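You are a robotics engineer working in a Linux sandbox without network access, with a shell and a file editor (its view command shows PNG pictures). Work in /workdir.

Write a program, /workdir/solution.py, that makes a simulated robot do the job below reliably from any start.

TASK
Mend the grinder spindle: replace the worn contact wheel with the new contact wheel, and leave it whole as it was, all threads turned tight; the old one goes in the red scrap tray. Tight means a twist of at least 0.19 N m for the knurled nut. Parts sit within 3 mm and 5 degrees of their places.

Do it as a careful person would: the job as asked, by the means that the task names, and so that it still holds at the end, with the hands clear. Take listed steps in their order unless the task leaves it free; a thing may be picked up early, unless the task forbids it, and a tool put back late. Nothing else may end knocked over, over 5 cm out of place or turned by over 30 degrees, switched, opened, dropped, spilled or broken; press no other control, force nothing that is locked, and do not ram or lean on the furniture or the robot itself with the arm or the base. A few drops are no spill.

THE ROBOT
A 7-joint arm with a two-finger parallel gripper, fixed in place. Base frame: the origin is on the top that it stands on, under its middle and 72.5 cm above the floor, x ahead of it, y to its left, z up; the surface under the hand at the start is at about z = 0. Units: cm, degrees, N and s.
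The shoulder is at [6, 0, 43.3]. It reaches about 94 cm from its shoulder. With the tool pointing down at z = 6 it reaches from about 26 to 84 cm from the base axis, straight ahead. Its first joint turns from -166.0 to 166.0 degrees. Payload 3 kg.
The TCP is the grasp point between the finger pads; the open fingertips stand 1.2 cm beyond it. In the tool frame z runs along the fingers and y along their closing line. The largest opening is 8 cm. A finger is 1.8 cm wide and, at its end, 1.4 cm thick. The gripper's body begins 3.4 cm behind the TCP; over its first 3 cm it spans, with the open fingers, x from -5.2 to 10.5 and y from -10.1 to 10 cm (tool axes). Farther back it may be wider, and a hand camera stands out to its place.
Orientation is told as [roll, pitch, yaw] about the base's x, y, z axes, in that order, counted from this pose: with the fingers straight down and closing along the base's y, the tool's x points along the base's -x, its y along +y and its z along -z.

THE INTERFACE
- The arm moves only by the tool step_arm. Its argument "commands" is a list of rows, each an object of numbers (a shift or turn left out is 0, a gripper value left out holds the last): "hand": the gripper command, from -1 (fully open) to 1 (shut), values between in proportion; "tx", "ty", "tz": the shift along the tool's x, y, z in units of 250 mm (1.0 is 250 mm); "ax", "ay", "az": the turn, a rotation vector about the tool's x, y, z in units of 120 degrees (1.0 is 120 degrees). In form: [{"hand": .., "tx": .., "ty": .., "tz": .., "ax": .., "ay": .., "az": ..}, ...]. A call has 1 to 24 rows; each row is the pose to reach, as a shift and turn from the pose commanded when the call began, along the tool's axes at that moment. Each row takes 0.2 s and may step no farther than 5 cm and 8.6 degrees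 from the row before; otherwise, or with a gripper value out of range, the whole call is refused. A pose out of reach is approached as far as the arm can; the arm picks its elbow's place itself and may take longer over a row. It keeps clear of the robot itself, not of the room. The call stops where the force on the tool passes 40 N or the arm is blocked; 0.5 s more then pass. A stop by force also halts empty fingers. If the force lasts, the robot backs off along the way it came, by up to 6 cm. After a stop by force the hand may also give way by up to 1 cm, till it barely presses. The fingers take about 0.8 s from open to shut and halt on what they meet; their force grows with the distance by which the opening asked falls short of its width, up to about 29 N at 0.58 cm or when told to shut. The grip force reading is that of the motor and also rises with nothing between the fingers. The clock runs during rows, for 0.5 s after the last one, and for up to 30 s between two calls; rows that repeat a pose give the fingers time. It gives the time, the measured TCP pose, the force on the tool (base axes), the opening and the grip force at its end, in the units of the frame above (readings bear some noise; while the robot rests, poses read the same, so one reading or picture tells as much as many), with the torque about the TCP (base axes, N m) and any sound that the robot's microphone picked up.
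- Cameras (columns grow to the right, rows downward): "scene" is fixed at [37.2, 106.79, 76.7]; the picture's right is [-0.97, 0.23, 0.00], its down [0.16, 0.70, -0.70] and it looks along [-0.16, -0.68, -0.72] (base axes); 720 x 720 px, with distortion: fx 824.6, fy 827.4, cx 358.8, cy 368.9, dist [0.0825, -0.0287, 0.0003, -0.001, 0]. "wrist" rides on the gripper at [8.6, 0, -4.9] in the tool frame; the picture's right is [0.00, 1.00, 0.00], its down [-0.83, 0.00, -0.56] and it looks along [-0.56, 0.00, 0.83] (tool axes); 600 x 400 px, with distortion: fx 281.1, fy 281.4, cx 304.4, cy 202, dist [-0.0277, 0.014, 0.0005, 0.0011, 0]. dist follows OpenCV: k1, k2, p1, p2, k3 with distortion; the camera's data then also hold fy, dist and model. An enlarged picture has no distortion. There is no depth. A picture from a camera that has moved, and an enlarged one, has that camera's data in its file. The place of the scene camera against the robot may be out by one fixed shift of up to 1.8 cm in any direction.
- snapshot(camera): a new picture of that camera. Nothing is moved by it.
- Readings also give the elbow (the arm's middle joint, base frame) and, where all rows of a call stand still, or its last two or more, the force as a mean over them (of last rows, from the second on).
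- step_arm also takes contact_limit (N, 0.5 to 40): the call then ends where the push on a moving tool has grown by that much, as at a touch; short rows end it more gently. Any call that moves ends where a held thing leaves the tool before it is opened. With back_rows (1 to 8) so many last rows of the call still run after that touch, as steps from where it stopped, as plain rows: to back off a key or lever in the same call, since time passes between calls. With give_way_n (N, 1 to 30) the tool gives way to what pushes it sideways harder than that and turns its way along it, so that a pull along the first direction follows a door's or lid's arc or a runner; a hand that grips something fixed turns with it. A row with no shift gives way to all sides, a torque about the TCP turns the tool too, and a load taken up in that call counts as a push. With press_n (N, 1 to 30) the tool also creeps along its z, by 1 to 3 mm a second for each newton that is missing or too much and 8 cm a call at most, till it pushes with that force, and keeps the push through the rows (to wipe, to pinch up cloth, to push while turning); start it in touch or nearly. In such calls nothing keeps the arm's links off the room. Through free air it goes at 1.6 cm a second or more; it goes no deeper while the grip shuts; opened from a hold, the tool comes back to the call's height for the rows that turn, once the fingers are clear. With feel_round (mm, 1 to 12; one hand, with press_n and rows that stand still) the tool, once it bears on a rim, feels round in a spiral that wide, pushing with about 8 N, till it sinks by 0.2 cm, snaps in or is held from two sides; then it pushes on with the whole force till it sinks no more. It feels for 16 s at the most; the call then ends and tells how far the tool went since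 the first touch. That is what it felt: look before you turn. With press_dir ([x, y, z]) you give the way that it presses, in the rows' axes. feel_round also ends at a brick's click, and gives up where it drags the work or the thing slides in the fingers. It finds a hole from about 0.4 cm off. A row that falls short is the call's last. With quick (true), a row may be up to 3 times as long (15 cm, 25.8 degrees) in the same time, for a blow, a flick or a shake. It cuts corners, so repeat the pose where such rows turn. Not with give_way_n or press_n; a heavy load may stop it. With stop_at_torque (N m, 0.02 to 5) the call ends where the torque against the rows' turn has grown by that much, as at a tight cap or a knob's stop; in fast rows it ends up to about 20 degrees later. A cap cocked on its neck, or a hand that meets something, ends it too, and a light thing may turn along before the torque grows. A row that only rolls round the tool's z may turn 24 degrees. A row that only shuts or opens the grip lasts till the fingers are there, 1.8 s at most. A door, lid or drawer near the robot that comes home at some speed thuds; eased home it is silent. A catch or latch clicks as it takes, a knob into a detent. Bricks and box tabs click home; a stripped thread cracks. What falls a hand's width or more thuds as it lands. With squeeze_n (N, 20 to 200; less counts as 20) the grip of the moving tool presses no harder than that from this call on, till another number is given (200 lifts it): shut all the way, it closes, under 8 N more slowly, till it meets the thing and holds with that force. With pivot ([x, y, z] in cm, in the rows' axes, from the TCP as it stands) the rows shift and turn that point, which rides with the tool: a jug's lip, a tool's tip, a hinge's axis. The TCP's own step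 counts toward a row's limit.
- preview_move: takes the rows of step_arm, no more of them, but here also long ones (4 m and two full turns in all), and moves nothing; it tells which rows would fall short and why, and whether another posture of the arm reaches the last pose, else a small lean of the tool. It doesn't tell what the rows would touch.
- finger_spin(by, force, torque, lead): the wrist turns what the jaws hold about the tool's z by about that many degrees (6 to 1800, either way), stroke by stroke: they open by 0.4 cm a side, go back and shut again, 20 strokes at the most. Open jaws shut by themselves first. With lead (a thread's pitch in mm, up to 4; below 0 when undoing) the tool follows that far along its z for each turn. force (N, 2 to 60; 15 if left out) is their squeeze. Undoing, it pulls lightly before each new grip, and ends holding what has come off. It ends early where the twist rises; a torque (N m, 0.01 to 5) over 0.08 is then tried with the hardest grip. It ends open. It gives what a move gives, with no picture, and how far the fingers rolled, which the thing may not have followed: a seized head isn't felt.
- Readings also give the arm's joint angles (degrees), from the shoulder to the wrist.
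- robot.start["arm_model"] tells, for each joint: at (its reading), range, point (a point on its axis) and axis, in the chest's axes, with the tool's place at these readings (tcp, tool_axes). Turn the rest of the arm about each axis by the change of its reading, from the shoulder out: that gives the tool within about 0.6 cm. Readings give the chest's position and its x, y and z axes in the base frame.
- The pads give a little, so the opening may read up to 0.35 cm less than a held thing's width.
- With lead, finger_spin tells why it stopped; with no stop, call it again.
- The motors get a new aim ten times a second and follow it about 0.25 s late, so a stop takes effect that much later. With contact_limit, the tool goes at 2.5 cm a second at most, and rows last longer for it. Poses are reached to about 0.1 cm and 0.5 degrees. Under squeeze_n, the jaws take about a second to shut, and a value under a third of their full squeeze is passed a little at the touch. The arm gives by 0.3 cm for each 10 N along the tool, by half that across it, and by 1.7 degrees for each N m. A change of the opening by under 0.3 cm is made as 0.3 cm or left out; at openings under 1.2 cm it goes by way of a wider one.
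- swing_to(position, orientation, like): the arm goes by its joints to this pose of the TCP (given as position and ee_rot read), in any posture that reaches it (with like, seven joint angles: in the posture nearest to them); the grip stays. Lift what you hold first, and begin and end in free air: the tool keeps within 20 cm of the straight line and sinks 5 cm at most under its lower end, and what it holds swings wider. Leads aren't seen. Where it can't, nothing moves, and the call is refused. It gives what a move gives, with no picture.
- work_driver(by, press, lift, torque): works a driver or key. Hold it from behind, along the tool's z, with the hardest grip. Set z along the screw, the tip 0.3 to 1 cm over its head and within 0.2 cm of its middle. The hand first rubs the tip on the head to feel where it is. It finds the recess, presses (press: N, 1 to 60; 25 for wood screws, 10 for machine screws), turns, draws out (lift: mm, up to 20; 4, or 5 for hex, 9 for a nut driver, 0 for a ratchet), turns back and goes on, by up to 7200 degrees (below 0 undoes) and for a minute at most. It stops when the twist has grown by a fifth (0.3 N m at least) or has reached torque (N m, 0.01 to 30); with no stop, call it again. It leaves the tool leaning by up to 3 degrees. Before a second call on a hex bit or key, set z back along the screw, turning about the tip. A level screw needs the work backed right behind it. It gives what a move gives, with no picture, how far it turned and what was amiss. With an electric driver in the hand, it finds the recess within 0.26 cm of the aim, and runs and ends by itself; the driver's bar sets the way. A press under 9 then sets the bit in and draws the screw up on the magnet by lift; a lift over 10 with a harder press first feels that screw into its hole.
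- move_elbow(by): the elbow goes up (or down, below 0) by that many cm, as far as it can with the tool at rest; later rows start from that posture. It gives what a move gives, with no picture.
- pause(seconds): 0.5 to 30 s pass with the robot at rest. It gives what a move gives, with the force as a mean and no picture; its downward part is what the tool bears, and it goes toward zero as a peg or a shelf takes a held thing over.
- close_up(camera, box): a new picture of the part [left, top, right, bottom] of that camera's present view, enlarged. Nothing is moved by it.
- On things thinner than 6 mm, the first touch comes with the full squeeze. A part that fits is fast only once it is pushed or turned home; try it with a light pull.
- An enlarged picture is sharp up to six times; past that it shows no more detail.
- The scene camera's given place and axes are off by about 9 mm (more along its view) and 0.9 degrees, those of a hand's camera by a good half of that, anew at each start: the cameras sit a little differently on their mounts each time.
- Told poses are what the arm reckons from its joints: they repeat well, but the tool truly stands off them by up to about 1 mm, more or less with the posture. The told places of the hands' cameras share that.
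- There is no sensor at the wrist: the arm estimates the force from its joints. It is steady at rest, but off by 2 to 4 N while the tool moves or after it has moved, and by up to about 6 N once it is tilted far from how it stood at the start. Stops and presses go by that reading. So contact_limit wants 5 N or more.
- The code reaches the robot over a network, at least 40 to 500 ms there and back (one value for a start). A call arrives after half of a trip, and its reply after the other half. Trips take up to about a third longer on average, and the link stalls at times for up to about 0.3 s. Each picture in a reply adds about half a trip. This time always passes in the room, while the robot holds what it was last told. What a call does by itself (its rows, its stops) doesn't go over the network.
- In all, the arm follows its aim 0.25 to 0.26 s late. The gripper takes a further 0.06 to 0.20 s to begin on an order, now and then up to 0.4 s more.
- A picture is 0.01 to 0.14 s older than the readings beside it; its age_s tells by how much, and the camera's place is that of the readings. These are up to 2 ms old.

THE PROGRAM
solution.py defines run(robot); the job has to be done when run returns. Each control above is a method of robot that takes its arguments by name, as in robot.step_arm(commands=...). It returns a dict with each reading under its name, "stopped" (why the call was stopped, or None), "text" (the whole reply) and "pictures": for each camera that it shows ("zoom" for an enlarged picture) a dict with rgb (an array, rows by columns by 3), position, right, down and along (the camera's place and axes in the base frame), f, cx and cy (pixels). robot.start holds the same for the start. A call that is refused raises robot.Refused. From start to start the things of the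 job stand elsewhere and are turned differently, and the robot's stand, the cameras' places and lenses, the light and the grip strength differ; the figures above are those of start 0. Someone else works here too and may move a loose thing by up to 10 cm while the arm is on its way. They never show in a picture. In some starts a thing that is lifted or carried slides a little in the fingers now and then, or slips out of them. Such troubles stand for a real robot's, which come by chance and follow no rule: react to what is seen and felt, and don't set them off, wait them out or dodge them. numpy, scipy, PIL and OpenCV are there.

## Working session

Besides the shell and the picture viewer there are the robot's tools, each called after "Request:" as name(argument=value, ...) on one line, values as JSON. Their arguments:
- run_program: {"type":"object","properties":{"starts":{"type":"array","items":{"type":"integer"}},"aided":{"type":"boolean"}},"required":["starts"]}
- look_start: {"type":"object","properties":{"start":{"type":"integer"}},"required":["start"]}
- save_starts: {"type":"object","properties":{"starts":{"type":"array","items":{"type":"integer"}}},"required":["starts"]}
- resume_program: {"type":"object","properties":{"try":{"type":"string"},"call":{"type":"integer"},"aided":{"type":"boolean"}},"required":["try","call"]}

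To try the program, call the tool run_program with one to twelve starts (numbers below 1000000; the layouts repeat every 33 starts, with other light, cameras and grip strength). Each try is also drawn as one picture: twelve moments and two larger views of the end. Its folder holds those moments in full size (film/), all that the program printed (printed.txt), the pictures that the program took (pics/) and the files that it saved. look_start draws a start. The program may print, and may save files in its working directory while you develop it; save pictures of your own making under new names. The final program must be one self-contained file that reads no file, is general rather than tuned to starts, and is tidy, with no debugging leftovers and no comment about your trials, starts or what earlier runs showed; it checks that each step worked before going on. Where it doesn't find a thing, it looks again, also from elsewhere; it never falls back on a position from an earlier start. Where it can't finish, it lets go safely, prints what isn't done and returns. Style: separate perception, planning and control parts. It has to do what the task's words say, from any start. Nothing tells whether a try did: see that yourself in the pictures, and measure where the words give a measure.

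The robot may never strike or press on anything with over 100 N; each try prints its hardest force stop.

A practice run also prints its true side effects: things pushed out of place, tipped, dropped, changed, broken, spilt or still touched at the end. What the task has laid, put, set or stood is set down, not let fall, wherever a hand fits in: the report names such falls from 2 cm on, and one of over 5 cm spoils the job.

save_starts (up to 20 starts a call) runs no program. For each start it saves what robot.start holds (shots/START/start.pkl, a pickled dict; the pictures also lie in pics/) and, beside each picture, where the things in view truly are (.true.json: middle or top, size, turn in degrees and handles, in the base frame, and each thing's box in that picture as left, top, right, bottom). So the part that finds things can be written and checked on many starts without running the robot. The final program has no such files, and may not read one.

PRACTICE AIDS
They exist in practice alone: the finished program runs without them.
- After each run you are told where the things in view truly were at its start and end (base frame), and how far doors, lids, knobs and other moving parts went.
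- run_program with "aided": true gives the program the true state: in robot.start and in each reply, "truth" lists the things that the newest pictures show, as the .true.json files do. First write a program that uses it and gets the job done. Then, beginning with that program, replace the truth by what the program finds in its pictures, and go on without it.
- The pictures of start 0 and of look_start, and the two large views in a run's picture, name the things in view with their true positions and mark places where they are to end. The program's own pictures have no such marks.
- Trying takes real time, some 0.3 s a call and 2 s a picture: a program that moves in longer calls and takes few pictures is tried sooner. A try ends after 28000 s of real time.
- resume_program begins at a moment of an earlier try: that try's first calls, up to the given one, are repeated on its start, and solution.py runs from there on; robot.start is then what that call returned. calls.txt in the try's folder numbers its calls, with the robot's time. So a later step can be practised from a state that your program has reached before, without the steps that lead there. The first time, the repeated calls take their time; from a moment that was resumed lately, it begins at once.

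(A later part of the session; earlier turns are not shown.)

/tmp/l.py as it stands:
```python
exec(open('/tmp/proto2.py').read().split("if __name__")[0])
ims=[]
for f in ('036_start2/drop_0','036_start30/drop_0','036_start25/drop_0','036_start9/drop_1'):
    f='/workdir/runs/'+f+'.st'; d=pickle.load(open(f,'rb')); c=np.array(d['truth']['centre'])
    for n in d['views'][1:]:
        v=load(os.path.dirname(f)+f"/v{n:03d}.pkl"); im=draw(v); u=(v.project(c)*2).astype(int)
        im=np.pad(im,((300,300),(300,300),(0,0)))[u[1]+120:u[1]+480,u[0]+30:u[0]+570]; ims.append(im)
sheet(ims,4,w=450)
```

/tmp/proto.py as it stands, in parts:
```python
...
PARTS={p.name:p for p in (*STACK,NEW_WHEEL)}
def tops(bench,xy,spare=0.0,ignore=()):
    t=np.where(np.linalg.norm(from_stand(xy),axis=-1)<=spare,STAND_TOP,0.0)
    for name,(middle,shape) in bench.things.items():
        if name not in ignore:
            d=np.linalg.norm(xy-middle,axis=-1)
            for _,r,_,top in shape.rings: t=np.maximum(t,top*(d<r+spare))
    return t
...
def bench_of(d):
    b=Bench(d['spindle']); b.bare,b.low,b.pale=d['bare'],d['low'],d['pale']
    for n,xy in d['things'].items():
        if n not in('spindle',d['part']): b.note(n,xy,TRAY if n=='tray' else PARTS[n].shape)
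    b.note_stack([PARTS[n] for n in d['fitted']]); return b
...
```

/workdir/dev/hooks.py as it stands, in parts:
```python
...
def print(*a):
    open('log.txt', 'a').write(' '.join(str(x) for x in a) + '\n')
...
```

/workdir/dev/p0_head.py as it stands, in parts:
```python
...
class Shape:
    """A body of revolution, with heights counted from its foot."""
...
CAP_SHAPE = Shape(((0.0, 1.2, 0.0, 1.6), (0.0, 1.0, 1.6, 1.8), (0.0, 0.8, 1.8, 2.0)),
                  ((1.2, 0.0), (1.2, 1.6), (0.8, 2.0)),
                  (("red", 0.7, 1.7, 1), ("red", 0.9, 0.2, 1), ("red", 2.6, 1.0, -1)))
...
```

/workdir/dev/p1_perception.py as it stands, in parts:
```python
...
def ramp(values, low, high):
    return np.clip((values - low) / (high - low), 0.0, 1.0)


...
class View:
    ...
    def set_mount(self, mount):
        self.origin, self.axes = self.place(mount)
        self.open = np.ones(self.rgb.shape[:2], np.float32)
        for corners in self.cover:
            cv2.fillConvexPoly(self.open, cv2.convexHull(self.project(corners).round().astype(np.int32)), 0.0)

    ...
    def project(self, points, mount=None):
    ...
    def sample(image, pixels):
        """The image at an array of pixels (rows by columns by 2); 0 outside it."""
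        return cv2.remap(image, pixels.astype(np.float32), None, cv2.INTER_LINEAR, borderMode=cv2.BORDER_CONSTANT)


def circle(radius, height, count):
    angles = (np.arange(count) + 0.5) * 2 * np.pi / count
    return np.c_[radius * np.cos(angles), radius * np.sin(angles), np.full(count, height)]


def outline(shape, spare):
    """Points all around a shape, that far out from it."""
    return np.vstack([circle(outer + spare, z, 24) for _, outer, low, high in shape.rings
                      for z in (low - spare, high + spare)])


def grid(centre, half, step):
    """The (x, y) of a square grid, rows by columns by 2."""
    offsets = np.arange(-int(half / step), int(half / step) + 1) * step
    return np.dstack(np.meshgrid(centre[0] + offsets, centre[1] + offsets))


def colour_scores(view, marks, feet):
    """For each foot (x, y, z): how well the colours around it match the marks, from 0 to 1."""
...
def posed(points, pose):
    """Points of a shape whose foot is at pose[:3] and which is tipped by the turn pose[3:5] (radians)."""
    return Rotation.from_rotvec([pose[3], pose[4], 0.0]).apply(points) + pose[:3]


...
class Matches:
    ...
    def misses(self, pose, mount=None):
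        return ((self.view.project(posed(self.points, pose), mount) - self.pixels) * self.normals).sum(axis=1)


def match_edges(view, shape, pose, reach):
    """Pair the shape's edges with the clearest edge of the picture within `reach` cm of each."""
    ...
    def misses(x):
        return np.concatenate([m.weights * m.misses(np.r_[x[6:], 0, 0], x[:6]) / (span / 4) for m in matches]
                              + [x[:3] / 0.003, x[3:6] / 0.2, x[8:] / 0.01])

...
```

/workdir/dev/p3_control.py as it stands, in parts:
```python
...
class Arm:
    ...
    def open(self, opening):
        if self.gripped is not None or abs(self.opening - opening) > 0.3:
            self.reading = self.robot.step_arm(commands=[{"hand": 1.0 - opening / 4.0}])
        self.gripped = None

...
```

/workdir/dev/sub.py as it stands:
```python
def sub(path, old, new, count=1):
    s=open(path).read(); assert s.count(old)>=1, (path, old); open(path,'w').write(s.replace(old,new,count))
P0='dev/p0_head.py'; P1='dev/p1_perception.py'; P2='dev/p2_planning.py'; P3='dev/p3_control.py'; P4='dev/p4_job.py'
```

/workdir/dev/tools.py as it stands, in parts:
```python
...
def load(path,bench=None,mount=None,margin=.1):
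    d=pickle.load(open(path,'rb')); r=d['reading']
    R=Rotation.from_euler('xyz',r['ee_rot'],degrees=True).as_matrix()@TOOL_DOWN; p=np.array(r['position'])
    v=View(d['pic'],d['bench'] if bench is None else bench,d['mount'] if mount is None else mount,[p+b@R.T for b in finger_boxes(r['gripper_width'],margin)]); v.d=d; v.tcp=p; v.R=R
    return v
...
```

View /tmp/a.png

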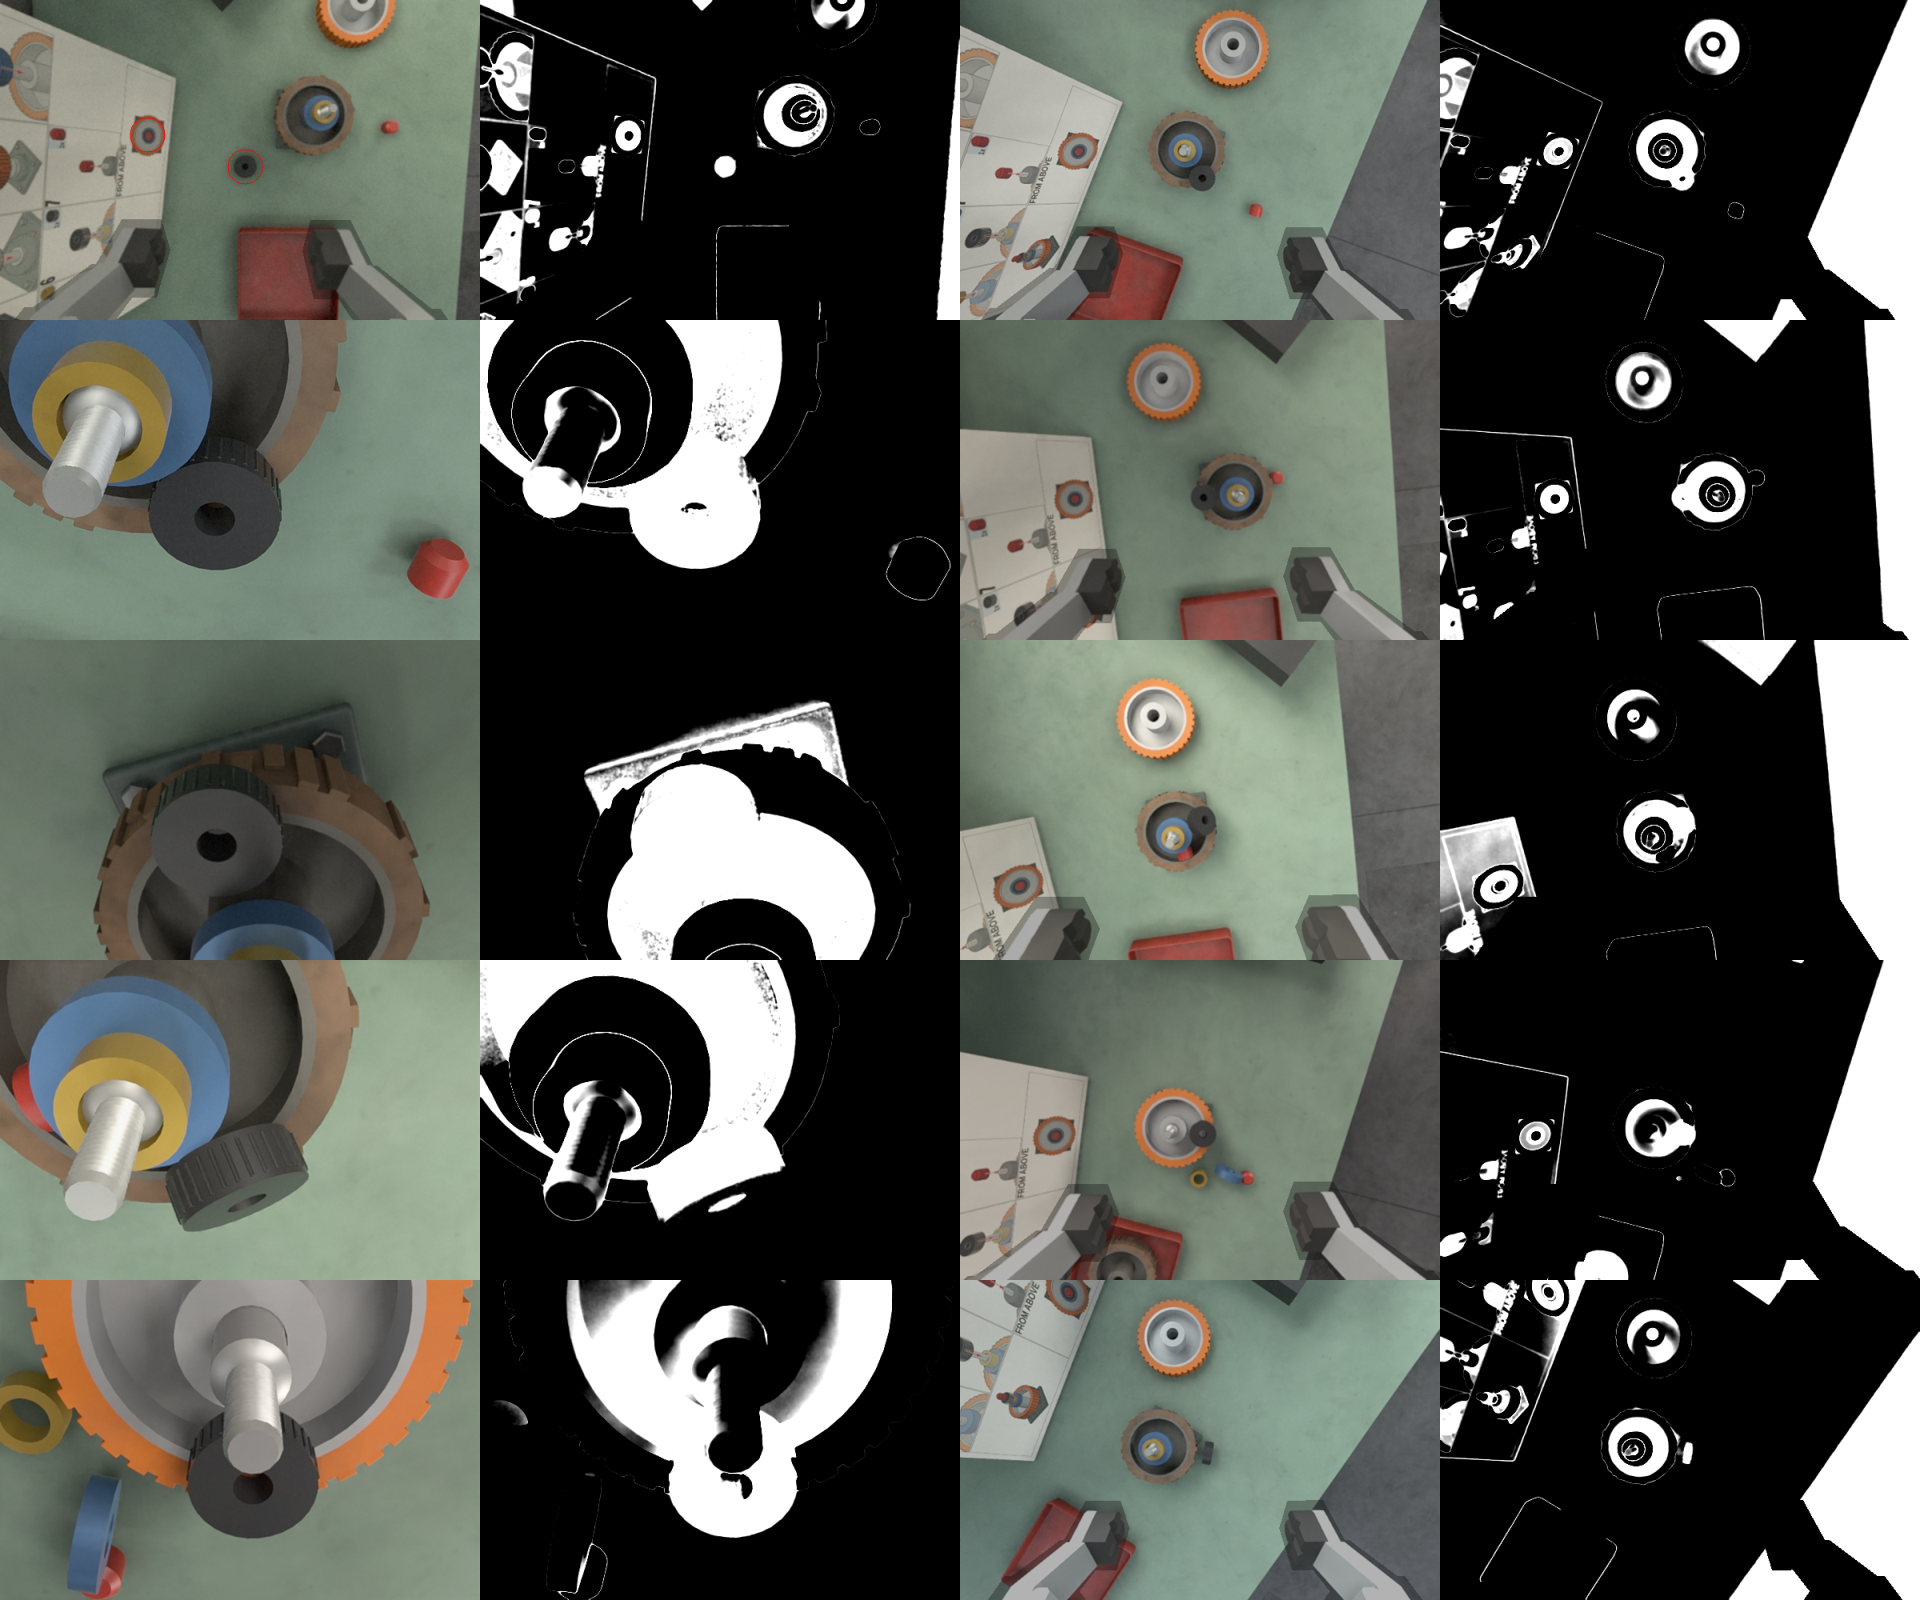

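```bash
cd /workdir; sed -i "1s/.*/from proto import */" /tmp/proto2.py; sed -i "1s/.*/from proto2 import */" /tmp/l.py; python3 /tmp/l.py && echo ok
```

```text
ok
```

View /tmp/a.png

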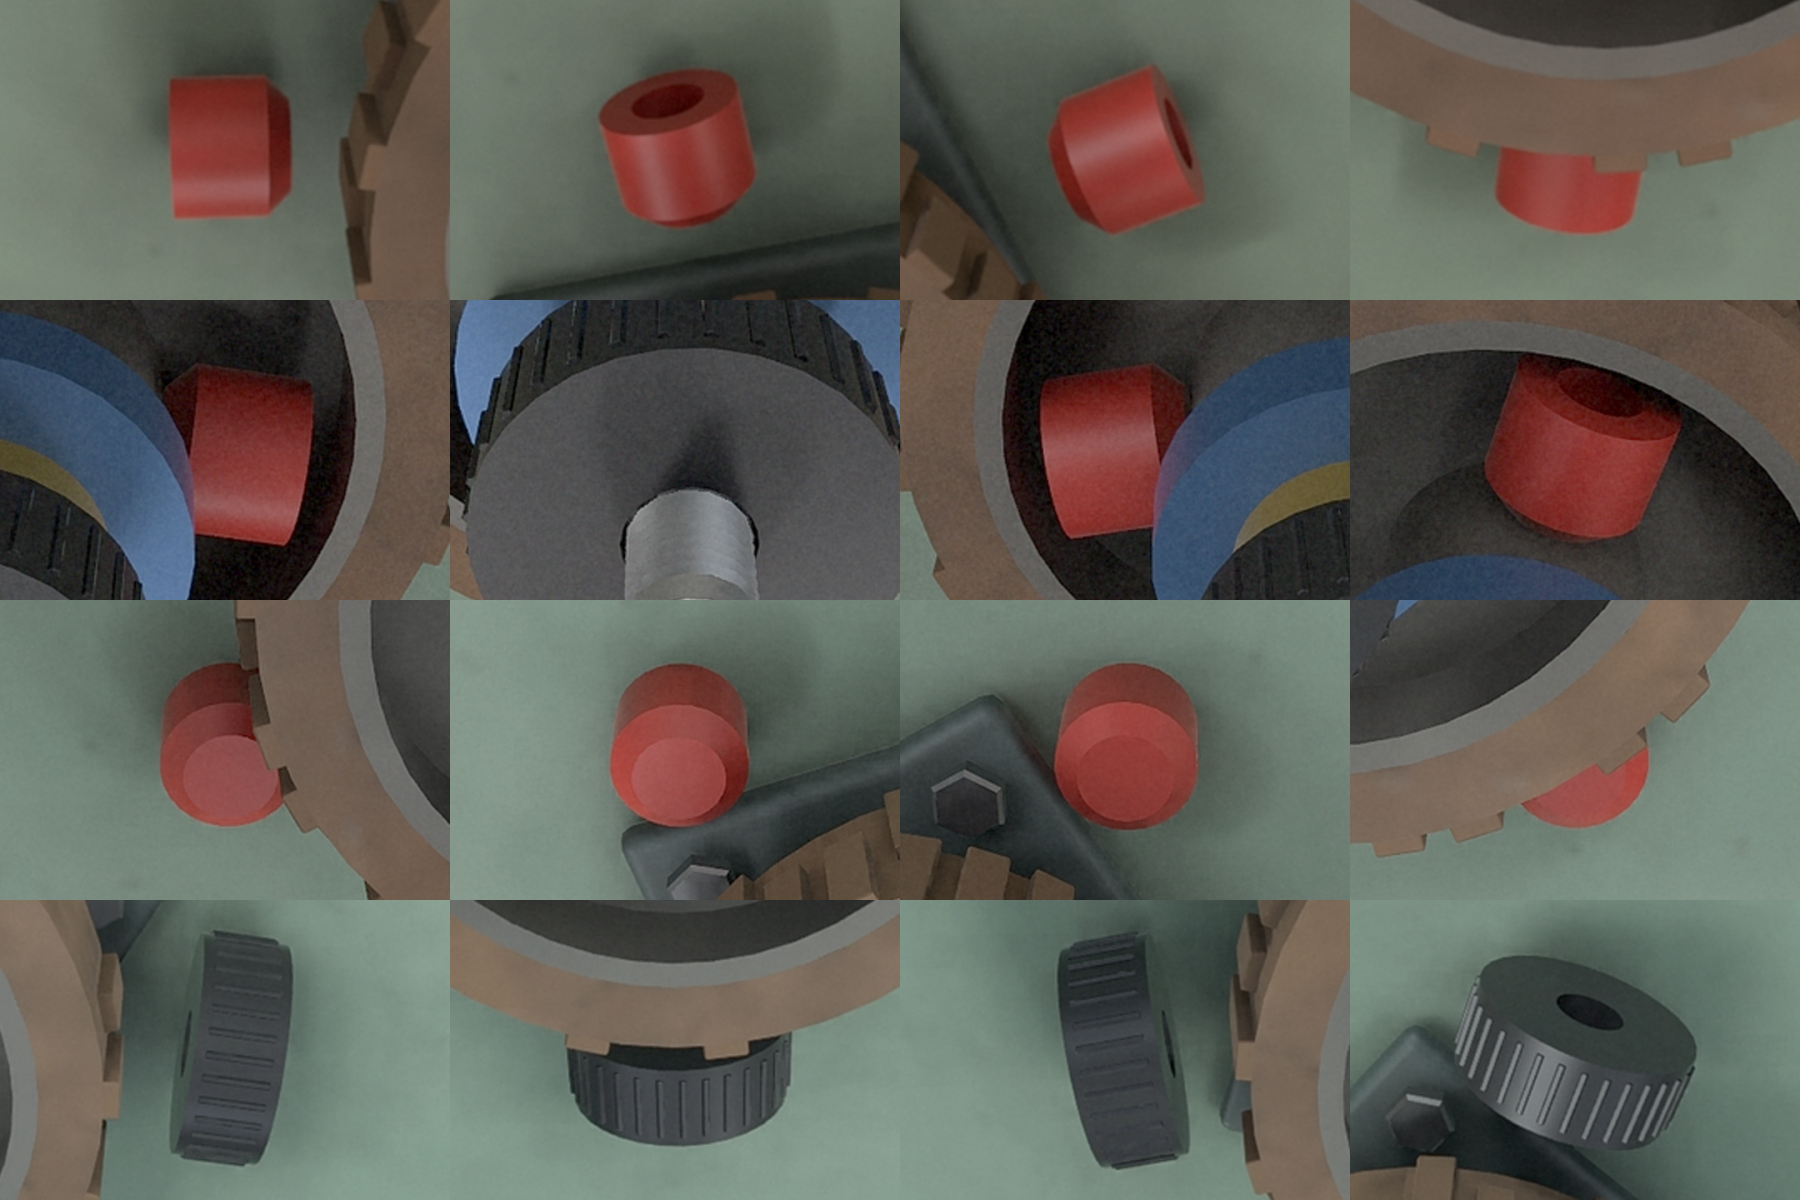

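```bash
cd /workdir; python3 - <<'EOF'
exec(open('dev/sub.py').read())
sub(P0,"((1.2, 0.0), (1.2, 1.6), (0.8, 2.0)),","((0.65, 0.0), (1.2, 0.0), (1.2, 1.6), (0.8, 2.0)),")
EOF
cat > /tmp/proto3.py <<'EOF'
from proto import *
def fit_views(views, shape, pose, freedom, reach=0.4):
    start, freedom = np.asarray(pose, float), np.asarray(freedom, float)
    amounts = np.zeros(len(freedom))
    for span in (reach, reach, reach / 2, reach / 2, 0.1, 0.07):
        matches = [m for m in (match_edges(view, shape, start + amounts @ freedom, span) for view in views) if m]
        if not matches: return start, 0.0
        amounts = least_squares(
            lambda a: np.concatenate([*(m.weights * m.misses(start + a @ freedom) / (span / 4) for m in matches), 0.5 * a]),
            amounts, loss="cauchy", max_nfev=12).x
    pose = start + amounts @ freedom
    return pose, float(np.concatenate([(np.abs(m.misses(pose)) < 0.045) * m.weights for m in matches]).mean())

def likeness(views, shape, middles, turn):
    colour = shape.marks[0][0]
    body = np.vstack([circle(r, z, 12) for _, r, z, sign in shape.marks if sign > 0])
    inner, outer = (np.vstack([circle(r + side, z, 12) for r, z in shape.edges]) for side in (-0.2, 0.2))
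    world = middles[:, None] + turn.apply(np.vstack([body, inner, outer]) - [0, 0, shape.height / 2])
    score = 0.0
    for view in views:
        pixels = view.project(world)
        a, b = np.split(view.sample(view.root, pixels[:, len(body):]), 2, axis=1)
        contrast = ramp(np.linalg.norm(a - b, axis=2), 0.3, 2.0).mean(axis=1)
        score += view.sample(view.mask, pixels[:, :len(body)]).mean(axis=1) * (0.5 + contrast)
    return score

def fit_loose(views, shape, guess):
    rng = np.random.default_rng(0)
    for v in views: v.mask = v.colour(shape.marks[0][0]) * v.open; v.root=np.sqrt(v.rgb)
    starts=[]
    for tilt, count in ((0, 1), (30, 6), (60, 10), (90, 12), (120, 10), (150, 6), (178, 1)):
        for tip in circle(np.radians(tilt), 0.0, count):
            turn = Rotation.from_rotvec(tip); middle = guess
            for spread in (1.2, 0.6, 0.25):
                middles = middle + rng.normal(0, spread, (250, 3))*[1,1,1.5]
                scores = likeness(views, shape, middles, turn)
                middle = middles[scores.argmax()]
            starts.append((scores.max(), [*middle - turn.apply([0, 0, shape.height / 2]), *tip[:2]]))
    starts.sort(key=lambda s:-s[0])
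    fits=[fit_views(views,shape,s,np.diag([.4,.4,.4,.2,.2])) for _,s in starts[:N]]
    fits=[(p,q*(posed(outline(shape,0),p)[:,2].min()>-0.25)) for p,q in fits]
    return max(fits,key=lambda f:f[1]),' '.join('%2d'%(f[1]*100) for f in fits)
N=20
def two(f):
    d=pickle.load(open(f,'rb')); t=d['truth']; c=np.array(t['centre']); part=PARTS[d['part']]; b=bench_of(d)
    vs=[load(os.path.dirname(f)+f"/v{n:03d}.pkl") for n in d['views'][1:]]
    g=d['guess']; g=np.r_[g,tops(b,g)+1.0]; t0=time.time()
    if g[2]>8: g[2]=7
    if c[2]<3: g[2]=min(g[2],2.4)
    for v in vs:
        v.cover=v.cover+[outline(Shape((r,)),0.1)+[*d['spindle'],0] for r in b.things['spindle'][1].rings if r[2]>g[2]]; v.set_mount(v.d['mount'])
    (p,q),qs=fit_loose(vs,part.shape,g)
    m=posed(np.array([[0,0,part.shape.height/2]]),p)[0]; tilt=np.degrees(np.arccos(Rotation.from_rotvec([*p[3:],0]).apply([0,0,1])[2]))
    return f"{f[18:]:20s} {d['part'][-6:]} r{np.linalg.norm(c[:2]-d['spindle']):5.1f} z{c[2]:4.1f} t{t['tilt']:4d} -> err {np.linalg.norm(m-c):.2f} tilt {tilt:4.0f} q {q:.2f} {qs} {time.time()-t0:.1f}s"
if __name__=='__main__':
    for l in Pool(2).imap(two,fs): print(l)
EOF
OMP_NUM_THREADS=1 python3 /tmp/proto3.py
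```

```text
start12/drop_1.st    ed nut r  5.1 z 6.7 t   0 -> err 0.10 tilt  180 q 0.95 95 94 94 94 94 94 94 95 94 94 93 94 94 94 28 25 23 27 30 27 3.3s
start12/drop_2.st    sleeve r  3.9 z 8.7 t  25 -> err 0.05 tilt  155 q 0.98 98 98 39 28 97 40 22 28 24 29 97 28 28 29 31 26 43 28 28 31 3.3s
start16/drop_0.st    ad cap r  8.7 z 1.0 t   0 -> err 0.10 tilt    0 q 0.94 93  0 93 93 93  0  0  0  0  0  0  0  0  0  0  0  0  0  0  0 3.2s
start16/drop_1.st    ed nut r  5.2 z 6.7 t   0 -> err 0.09 tilt  180 q 0.93 92 92 92 91 91 92 92 91 92 91 92 90 92 90 24 22 22 17 14 21 3.1s
start16/drop_2.st    sleeve r  6.1 z 6.6 t   0 -> err 0.08 tilt  180 q 1.00 99 99 99 55 99 99 99 99 99 99 32 32 32 99 32 99 33 33 99 29 3.2s
start16/drop_3.st    flange r  5.9 z 6.5 t   0 -> err 0.04 tilt  180 q 1.00 99 99 98 99 99 98 99 33 99 99 99 98 99 99 21 23 20 23 20 20 3.5s
start19/drop_2.st    sleeve r 13.1 z 0.7 t 180 -> err 0.11 tilt  180 q 0.99 98 98 98 99 98 99 98 98 98 98 98 99 98 98  0  0  0  0  0  0 3.3s
start19/drop_3.st    flange r  4.1 z 7.3 t  19 -> err 0.07 tilt   19 q 0.99 95 99 99 99 34 83 28 32 31 33 28 31 25 99 18 15 14 17 19 18 3.9s
start2/drop_0.st     ad cap r  8.3 z 1.2 t  90 -> err 0.12 tilt   90 q 0.98 37  0 97 31 31 26 30 31 27 24 33  0 29 97 28 35  0 33 33  0 3.2s
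start2/drop_1.st     ed nut r  4.7 z 6.7 t   0 -> err 0.08 tilt  180 q 0.91 89 90 90 90 90 89 89 89 89 90 90 89 90 89 28 29 27 25 28 30 3.1s
start2/drop_3.st     flange r 11.2 z 0.6 t 180 -> err 0.10 tilt  180 q 0.94 92 93 92 93 93 93 93 93 94 93 93 92 93 93  0  0  0  0  0  0 3.3s
start25/drop_0.st    ad cap r  8.0 z 1.0 t   0 -> err 0.06 tilt    1 q 0.84 80  0  0 84 82  0  0 79  0  0 80  0  0 36 33 31  0 32  0  0 3.2s
start25/drop_1.st    ed nut r  9.0 z 0.8 t   0 -> err 0.08 tilt  180 q 0.89 86 86 86 88 86 87 86 88 86 88 88 86 88 86  0  0  0  0  0  0 3.1s
start25/drop_2.st    sleeve r  8.3 z 1.6 t  90 -> err 0.06 tilt   90 q 0.88 78 78 24 23 22 21 20 80 23 87 24 82 23 26  0 79  0 23 21 25 3.2s
start25/drop_3.st    flange r 11.4 z 0.6 t 180 -> err 0.07 tilt  180 q 0.91 89 89 89 89 89 90 90 88 89 89 89 89 89 88  0  0  0  0  0  0 3.4s
start30/drop_0.st    ad cap r  3.1 z 5.2 t  90 -> err 0.56 tilt  126 q 0.44 40 40 40 36 41 38 36 32 40 34 35 42 39 39 41 38 39 38 39 43 2.6s
start30/drop_1.st    ed nut r 12.2 z 0.8 t 180 -> err 0.11 tilt  180 q 0.83 81 82 82 81 82 82 81 82 82 81 81 81  0 82  0  0  0  0  0  0 3.5s
start30/drop_2.st    sleeve r  5.3 z 6.6 t 180 -> err 0.08 tilt  180 q 1.00 99 99 99 99 99 37 99 99 99 43 33 33 99 99 89 31 31 36 32 32 3.2s
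start30/drop_3.st    flange r  4.7 z 6.5 t   0 -> err 0.05 tilt  180 q 0.98 97 98 98 97 98 97 39 41 97 98 27 97 24 97 23 27 97 27 98 27 3.4s
start5/drop_0.st     ad cap r  3.6 z 5.2 t  90 -> err 0.27 tilt  125 q 0.47 31 39 34 30 36 34 30 33 33 37 31 41 46 33 38 33 42 34 33 39 2.9s
start5/drop_1.st     ed nut r  4.5 z 7.9 t  42 -> err 0.10 tilt   42 q 0.92 92 44 50 31 21 33 28 82 26 33 23 31 17 27 28 24 31 26 31 19 3.3s
start9/drop_1.st     ed nut r  8.5 z 2.1 t  90 -> err 0.05 tilt   90 q 0.90 29  0 89 89 32 31 25 30 28 20 26 29 22 24 27 25 24 29 27 36 3.3s
start9/drop_3.st     flange r  4.8 z 6.5 t   0 -> err 0.00 tilt    0 q 0.99 98 98 98 98 98 98 98 98 98 98 98 98 24 98 98 24 22 25 19 17 3.5s
start10/drop_0.st    flange r 12.6 z 2.5 t  90 -> err 0.15 tilt   90 q 0.93 92 92 20  0 22 21  0  0 18 20 15 18 15  0  0 14 14  0  0 14 3.5s
start10/drop_1.st    sleeve r 10.8 z 0.7 t   0 -> err 0.16 tilt  180 q 0.99 99 98 98 98 99 98 98 99 98 98 98 98 98 98  0  0  0  0  0  0 3.2s
start10/drop_2.st    ed nut r  4.7 z 6.7 t   0 -> err 0.09 tilt  180 q 0.93 91 90 91 92 91 92 91 92 91 91 91 90 24 91 90 26 22 32 21 30 3.3s
start13/drop_0.st    flange r 12.0 z 0.6 t 180 -> err 0.17 tilt  180 q 0.85 83 83 84 83 84 83 83 83 83 83 83 83 84 84  0  0  0  0  0  0 3.2s
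start13/drop_1.st    sleeve r  6.1 z 6.6 t   0 -> err 0.11 tilt    0 q 0.94 94 94 94 93 94 34 93 34 93 94 32 43 30 30 27 30 33 31 31 39 3.4s
start13/drop_2.st    ed nut r  9.0 z 2.1 t  90 -> err 0.09 tilt   90 q 0.90 88 89 26 34 28 26 25 25 30 26 28 31 26 29 31 31 24 29 26 28 3.0s
start20/drop_0.st    flange r  4.6 z 7.2 t  19 -> err 0.11 tilt  160 q 0.98 97 98 61 97 97 36 30 37 31 97 21 36 28 30 21 20 20 18 19 20 3.4s
start20/drop_1.st    sleeve r  4.7 z 6.6 t   0 -> err 0.08 tilt  180 q 0.99 98 98 64 36 98 98 98 98 98 98 98 32 37 27 98 33 29 98 30 34 3.3s
start24/drop_1.st    ed nut r 12.8 z 0.8 t 180 -> err 0.08 tilt    0 q 0.86 85 85 85 84 85 85 84 84 85 84 85 85 84 85  0  0  0  0  0  0 3.0s
start24/drop_2.st    ad cap r  9.0 z 1.0 t   0 -> err 0.08 tilt    0 q 0.95 94  0  0  0  0  0  0 94 93  0  0  0  0  0 26  0  0  0  0  0 3.1s
start3/drop_0.st     sleeve r  4.8 z 6.6 t   0 -> err 0.11 tilt    0 q 0.88 88 88 55 42 35 68 87 30 28 88 87 32 30 30 68 29 31 88 30 30 3.4s
start3/drop_1.st     ed nut r 13.3 z 0.8 t 180 -> err 0.11 tilt  180 q 0.86 85 85 86 85 86 84 85 84 85 84 85 85 86 84  0  0  0  0  0  0 3.0s
start3/drop_2.st     ad cap r  3.2 z 5.2 t  90 -> err 0.02 tilt   92 q 0.74 73 36 39 37 38 61 39 36 30 40 34 33 40 35 38 30 41 34 32 36 3.2s
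start31/drop_0.st    sleeve r  3.9 z 7.2 t  60 -> err 0.04 tilt  120 q 0.93 92 93 29 31 19 23 25 27 25 29 24 25 26 24 28 25 25 26 25 21 3.2s
start6/drop_0.st     flange r 13.0 z 0.6 t 180 -> err 0.09 tilt  180 q 0.96 96 96 96 96 96 96 96 96 96 96 96 96 96 96  0  0  0  0  0  0 3.2s
start6/drop_1.st     sleeve r  8.6 z 0.7 t   0 -> err 0.09 tilt  180 q 0.99 98 98 98 98 99 98 98 98 98 98 98 98 99 98  0  0  0  0  0  0 3.1s
```

```bash
cd /workdir; cat > /tmp/proto4.py <<'EOF'
import proto3
from proto3 import *
def fit_loose(views, shape, guess):
    flat = grid(guess, 2.4, 0.3).reshape(-1, 2)
    feet = np.vstack([np.c_[flat, np.full(len(flat), z)] for z in guess[2] + np.arange(-3.0, 2.5, 0.3) if z > -0.2])
    foot = feet[sum(colour_scores(view, shape.marks, feet) for view in views).argmax()]
    half = np.array([0, 0, shape.height / 2]); fits=[]
    for tilt, count in ((0, 1), (178, 1), (90, 16), (30, 8), (60, 12), (135, 8)):
        for tip in circle(np.radians(tilt), 0.0, count):
            p,q=fit_views(views,shape,[*foot + half - Rotation.from_rotvec(tip).apply(half), *tip[:2]],np.diag([.4,.4,.4,.2,.2]),0.5)
            fits.append((p,q*(posed(outline(shape,0),p)[:,2].min()>-0.25)))
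    return max(fits,key=lambda f:f[1]),str(sum(f[1]>0.65 for f in fits))
proto3.fit_loose=fit_loose
if __name__=='__main__':
    for l in Pool(2).imap(two,fs): print(l)
EOF
OMP_NUM_THREADS=1 python3 /tmp/proto4.py
```

```text
start12/drop_1.st    ed nut r  5.1 z 6.7 t   0 -> err 0.10 tilt  180 q 0.95 10 5.9s
start12/drop_2.st    sleeve r  3.9 z 8.7 t  25 -> err 0.05 tilt  155 q 0.98 7 5.7s
start16/drop_0.st    ad cap r  8.7 z 1.0 t   0 -> err 0.10 tilt    0 q 0.94 8 6.1s
start16/drop_1.st    ed nut r  5.2 z 6.7 t   0 -> err 0.09 tilt    0 q 0.93 11 5.9s
start16/drop_2.st    sleeve r  6.1 z 6.6 t   0 -> err 0.08 tilt  180 q 1.00 10 6.1s
start16/drop_3.st    flange r  5.9 z 6.5 t   0 -> err 0.05 tilt  180 q 0.99 10 6.5s
start19/drop_2.st    sleeve r 13.1 z 0.7 t 180 -> err 0.11 tilt  180 q 0.99 11 5.8s
start19/drop_3.st    flange r  4.1 z 7.3 t  19 -> err 0.07 tilt   19 q 0.99 8 6.6s
start2/drop_0.st     ad cap r  8.3 z 1.2 t  90 -> err 0.12 tilt   90 q 0.98 5 5.8s
start2/drop_1.st     ed nut r  4.7 z 6.7 t   0 -> err 0.09 tilt    0 q 0.90 5 6.3s
start2/drop_3.st     flange r 11.2 z 0.6 t 180 -> err 0.10 tilt  180 q 0.94 18 6.5s
start25/drop_0.st    ad cap r  8.0 z 1.0 t   0 -> err 0.06 tilt    1 q 0.84 6 5.5s
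start25/drop_1.st    ed nut r  9.0 z 0.8 t   0 -> err 0.08 tilt  180 q 0.89 11 5.8s
start25/drop_2.st    sleeve r  8.3 z 1.6 t  90 -> err 0.06 tilt   90 q 0.89 8 5.8s
start25/drop_3.st    flange r 11.4 z 0.6 t 180 -> err 0.07 tilt  180 q 0.91 18 6.6s
start30/drop_0.st    ad cap r  3.1 z 5.2 t  90 -> err 0.03 tilt   90 q 0.89 2 4.6s
start30/drop_1.st    ed nut r 12.2 z 0.8 t 180 -> err 0.11 tilt  180 q 0.83 11 5.8s
start30/drop_2.st    sleeve r  5.3 z 6.6 t 180 -> err 0.08 tilt  180 q 1.00 9 5.8s
start30/drop_3.st    flange r  4.7 z 6.5 t   0 -> err 0.05 tilt  180 q 0.98 10 6.4s
start5/drop_0.st     ad cap r  3.6 z 5.2 t  90 -> err 0.07 tilt   89 q 0.71 4 4.9s
start5/drop_1.st     ed nut r  4.5 z 7.9 t  42 -> err 0.70 tilt  122 q 0.34 0 5.9s
start9/drop_1.st     ed nut r  8.5 z 2.1 t  90 -> err 1.24 tilt   61 q 0.35 0 5.7s
start9/drop_3.st     flange r  4.8 z 6.5 t   0 -> err 0.01 tilt    0 q 0.99 10 6.6s
start10/drop_0.st    flange r 12.6 z 2.5 t  90 -> err 0.26 tilt   63 q 0.21 0 6.5s
start10/drop_1.st    sleeve r 10.8 z 0.7 t   0 -> err 0.16 tilt  180 q 0.99 10 5.7s
start10/drop_2.st    ed nut r  4.7 z 6.7 t   0 -> err 0.09 tilt    0 q 0.92 10 5.8s
start13/drop_0.st    flange r 12.0 z 0.6 t 180 -> err 0.17 tilt    0 q 0.84 16 6.4s
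start13/drop_1.st    sleeve r  6.1 z 6.6 t   0 -> err 0.11 tilt  180 q 0.95 7 6.3s
start13/drop_2.st    ed nut r  9.0 z 2.1 t  90 -> err 1.10 tilt   95 q 0.38 0 5.4s
start20/drop_0.st    flange r  4.6 z 7.2 t  19 -> err 0.11 tilt  160 q 0.98 7 6.7s
start20/drop_1.st    sleeve r  4.7 z 6.6 t   0 -> err 0.08 tilt    0 q 0.99 10 5.9s
start24/drop_1.st    ed nut r 12.8 z 0.8 t 180 -> err 0.08 tilt  180 q 0.86 15 5.7s
start24/drop_2.st    ad cap r  9.0 z 1.0 t   0 -> err 0.09 tilt    0 q 0.95 4 5.8s
start3/drop_0.st     sleeve r  4.8 z 6.6 t   0 -> err 0.11 tilt    0 q 0.88 8 6.3s
start3/drop_1.st     ed nut r 13.3 z 0.8 t 180 -> err 0.11 tilt  180 q 0.87 15 6.5s
start3/drop_2.st     ad cap r  3.2 z 5.2 t  90 -> err 0.26 tilt  100 q 0.61 0 5.6s
start31/drop_0.st    sleeve r  3.9 z 7.2 t  60 -> err 0.04 tilt  120 q 0.94 2 5.7s
start6/drop_0.st     flange r 13.0 z 0.6 t 180 -> err 0.09 tilt  180 q 0.96 15 6.3s
start6/drop_1.st     sleeve r  8.6 z 0.7 t   0 -> err 0.09 tilt  180 q 0.99 13 5.4s
```

```bash
cd /workdir; cat > /tmp/proto5.py <<'EOF'
import proto3
from proto3 import *
def cs(view, marks, feet, turn):
    shown, lacking = [], []
    for colour, radius, height, sign in marks:
        pixels = view.project(feet[:, None] + turn.apply(circle(radius, height, 16)))
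        seen = view.sample(view.open, pixels)
        share = (view.sample(view.mask, pixels) * seen).sum(axis=1) / np.maximum(seen.sum(axis=1), 9)
        (shown if sign > 0 else lacking).append(share)
    return np.mean(shown, axis=0) - (np.mean(lacking, axis=0) if lacking else 0.0)
def fit_loose(views, shape, guess):
    for v in views: v.mask = v.colour(shape.marks[0][0])
    scatter = np.random.default_rng(0).normal(0, (1, 1, 1.5), (400, 3)); fits=[]
    for tilt, count in ((0, 1), (178, 1), (90, 16), (30, 8), (60, 12), (135, 8)):
        for tip in circle(np.radians(tilt), 0.0, count):
            turn=Rotation.from_rotvec(tip); foot=guess-turn.apply([0,0,shape.height/2])
            for spread in (1.2,0.5,0.2):
                feet=foot+spread*scatter
                s=sum(cs(v,shape.marks,feet,turn) for v in views)
                foot=feet[np.argsort(-s)[:8]].mean(axis=0)
            p,q=fit_views(views,shape,[*foot, *tip[:2]],np.diag([.4,.4,.4,.2,.2]),0.5)
            fits.append((p,q*(posed(outline(shape,0),p)[:,2].min()>-0.25)))
    return max(fits,key=lambda f:f[1]),str(sum(f[1]>0.65 for f in fits))
proto3.fit_loose=fit_loose
if __name__=='__main__':
    for l in Pool(2).imap(two,fs): print(l)
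EOF
OMP_NUM_THREADS=1 python3 /tmp/proto5.py
```

```text
start12/drop_1.st    ed nut r  5.1 z 6.7 t   0 -> err 0.10 tilt  180 q 0.95 5 6.2s
start12/drop_2.st    sleeve r  3.9 z 8.7 t  25 -> err 0.05 tilt   25 q 0.98 5 6.1s
start16/drop_0.st    ad cap r  8.7 z 1.0 t   0 -> err 0.10 tilt    0 q 0.94 5 6.0s
start16/drop_1.st    ed nut r  5.2 z 6.7 t   0 -> err 0.09 tilt    0 q 0.93 10 6.8s
start16/drop_2.st    sleeve r  6.1 z 6.6 t   0 -> err 0.08 tilt  180 q 1.00 8 7.0s
start16/drop_3.st    flange r  5.9 z 6.5 t   0 -> err 0.05 tilt  180 q 0.99 10 7.9s
start19/drop_2.st    sleeve r 13.1 z 0.7 t 180 -> err 0.11 tilt    0 q 0.99 10 6.6s
start19/drop_3.st    flange r  4.1 z 7.3 t  19 -> err 0.07 tilt   19 q 0.99 9 7.2s
start2/drop_0.st     ad cap r  8.3 z 1.2 t  90 -> err 0.12 tilt   90 q 0.98 6 6.0s
start2/drop_1.st     ed nut r  4.7 z 6.7 t   0 -> err 0.09 tilt    0 q 0.90 5 6.4s
start2/drop_3.st     flange r 11.2 z 0.6 t 180 -> err 0.10 tilt  180 q 0.94 15 7.4s
start25/drop_0.st    ad cap r  8.0 z 1.0 t   0 -> err 0.06 tilt    0 q 0.84 6 5.9s
start25/drop_1.st    ed nut r  9.0 z 0.8 t   0 -> err 0.08 tilt  180 q 0.89 12 6.5s
start25/drop_2.st    sleeve r  8.3 z 1.6 t  90 -> err 0.06 tilt   90 q 0.88 4 6.7s
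start25/drop_3.st    flange r 11.4 z 0.6 t 180 -> err 0.07 tilt  180 q 0.90 15 7.5s
start30/drop_0.st    ad cap r  3.1 z 5.2 t  90 -> err 0.03 tilt   89 q 0.87 1 5.2s
start30/drop_1.st    ed nut r 12.2 z 0.8 t 180 -> err 0.11 tilt  180 q 0.83 11 6.3s
start30/drop_2.st    sleeve r  5.3 z 6.6 t 180 -> err 0.08 tilt    0 q 0.99 8 6.7s
start30/drop_3.st    flange r  4.7 z 6.5 t   0 -> err 0.05 tilt  180 q 0.98 9 6.9s
start5/drop_0.st     ad cap r  3.6 z 5.2 t  90 -> err 0.07 tilt   89 q 0.71 4 5.2s
start5/drop_1.st     ed nut r  4.5 z 7.9 t  42 -> err 0.10 tilt  138 q 0.93 5 6.4s
start9/drop_1.st     ed nut r  8.5 z 2.1 t  90 -> err 0.05 tilt   90 q 0.90 4 5.6s
start9/drop_3.st     flange r  4.8 z 6.5 t   0 -> err 0.01 tilt    0 q 0.99 8 6.9s
start10/drop_0.st    flange r 12.6 z 2.5 t  90 -> err 0.15 tilt   90 q 0.93 4 7.1s
start10/drop_1.st    sleeve r 10.8 z 0.7 t   0 -> err 0.16 tilt  180 q 0.99 10 6.3s
start10/drop_2.st    ed nut r  4.7 z 6.7 t   0 -> err 0.09 tilt    0 q 0.92 8 6.7s
start13/drop_0.st    flange r 12.0 z 0.6 t 180 -> err 0.17 tilt    0 q 0.84 14 6.8s
start13/drop_1.st    sleeve r  6.1 z 6.6 t   0 -> err 0.11 tilt  180 q 0.95 6 6.6s
start13/drop_2.st    ed nut r  9.0 z 2.1 t  90 -> err 0.09 tilt   90 q 0.90 4 6.1s
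start20/drop_0.st    flange r  4.6 z 7.2 t  19 -> err 0.11 tilt  161 q 0.98 9 7.2s
start20/drop_1.st    sleeve r  4.7 z 6.6 t   0 -> err 0.08 tilt    0 q 0.98 8 6.5s
start24/drop_1.st    ed nut r 12.8 z 0.8 t 180 -> err 0.08 tilt  180 q 0.86 15 6.2s
start24/drop_2.st    ad cap r  9.0 z 1.0 t   0 -> err 0.09 tilt    0 q 0.94 3 6.1s
start3/drop_0.st     sleeve r  4.8 z 6.6 t   0 -> err 0.11 tilt  180 q 0.88 5 6.3s
start3/drop_1.st     ed nut r 13.3 z 0.8 t 180 -> err 0.11 tilt  180 q 0.86 15 6.3s
start3/drop_2.st     ad cap r  3.2 z 5.2 t  90 -> err 0.02 tilt   92 q 0.77 2 5.7s
start31/drop_0.st    sleeve r  3.9 z 7.2 t  60 -> err 0.04 tilt  120 q 0.94 2 6.3s
start6/drop_0.st     flange r 13.0 z 0.6 t 180 -> err 0.09 tilt    0 q 0.96 16 7.0s
start6/drop_1.st     sleeve r  8.6 z 0.7 t   0 -> err 0.09 tilt  180 q 0.99 9 6.3s
```

```bash
cd /workdir; mkdir -p dev/bak35; cp dev/p*.py dev/hooks.py dev/bak35/; cat dev/sub.py; python3 - <<'EOF'
import pickle
d=pickle.load(open('/workdir/shots/0/start.pkl','rb'))
m=d['arm_model']
print(m if not isinstance(m,dict) else {k:(v if k!='joints' else [(j['at'],j['range']) for j in v]) for k,v in m.items()})
EOF
```

```text
def sub(path, old, new, count=1):
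    s=open(path).read(); assert s.count(old)>=1, (path, old); open(path,'w').write(s.replace(old,new,count))
P0='dev/p0_head.py'; P1='dev/p1_perception.py'; P2='dev/p2_planning.py'; P3='dev/p3_control.py'; P4='dev/p4_job.py'
{'at': [19.11, -20.07, 1.47, 141.14, 0.56, 58.91, 20.17], 'range': [[-164.0, 164.0], [-99.0, 99.0], [-164.0, 164.0], [6.0, 174.0], [-164.0, 164.0], [-33.0, 179.0], [-209.0, 119.0]], 'point': [[6.0, 0.0, 0.0], [6.0, 0.0, 0.0], [-4.25, -3.55, 29.68], [3.0, -0.81, 32.51], [37.84, 12.08, 19.76], [37.84, 12.08, 19.76], [46.1, 15.12, 9.06]], 'axis': [[0.0, 0.0, 1.0], [-0.3273, 0.9449, 0.0], [-0.3243, -0.1123, 0.9393], [-0.35, 0.9367, -0.0088], [0.8039, 0.2955, -0.5162], [-0.3453, 0.9385, -0.0004], [0.0004, -0.0003, -1.0]], 'slides': [False, False, False, False, False, False, False], 'tcp': [46.11, 15.12, -0.94], 'tool_axes': [[-1.0, -0.0005, -0.0004], [-0.0005, 1.0, -0.0003], [0.0004, -0.0003, -1.0]]}
```

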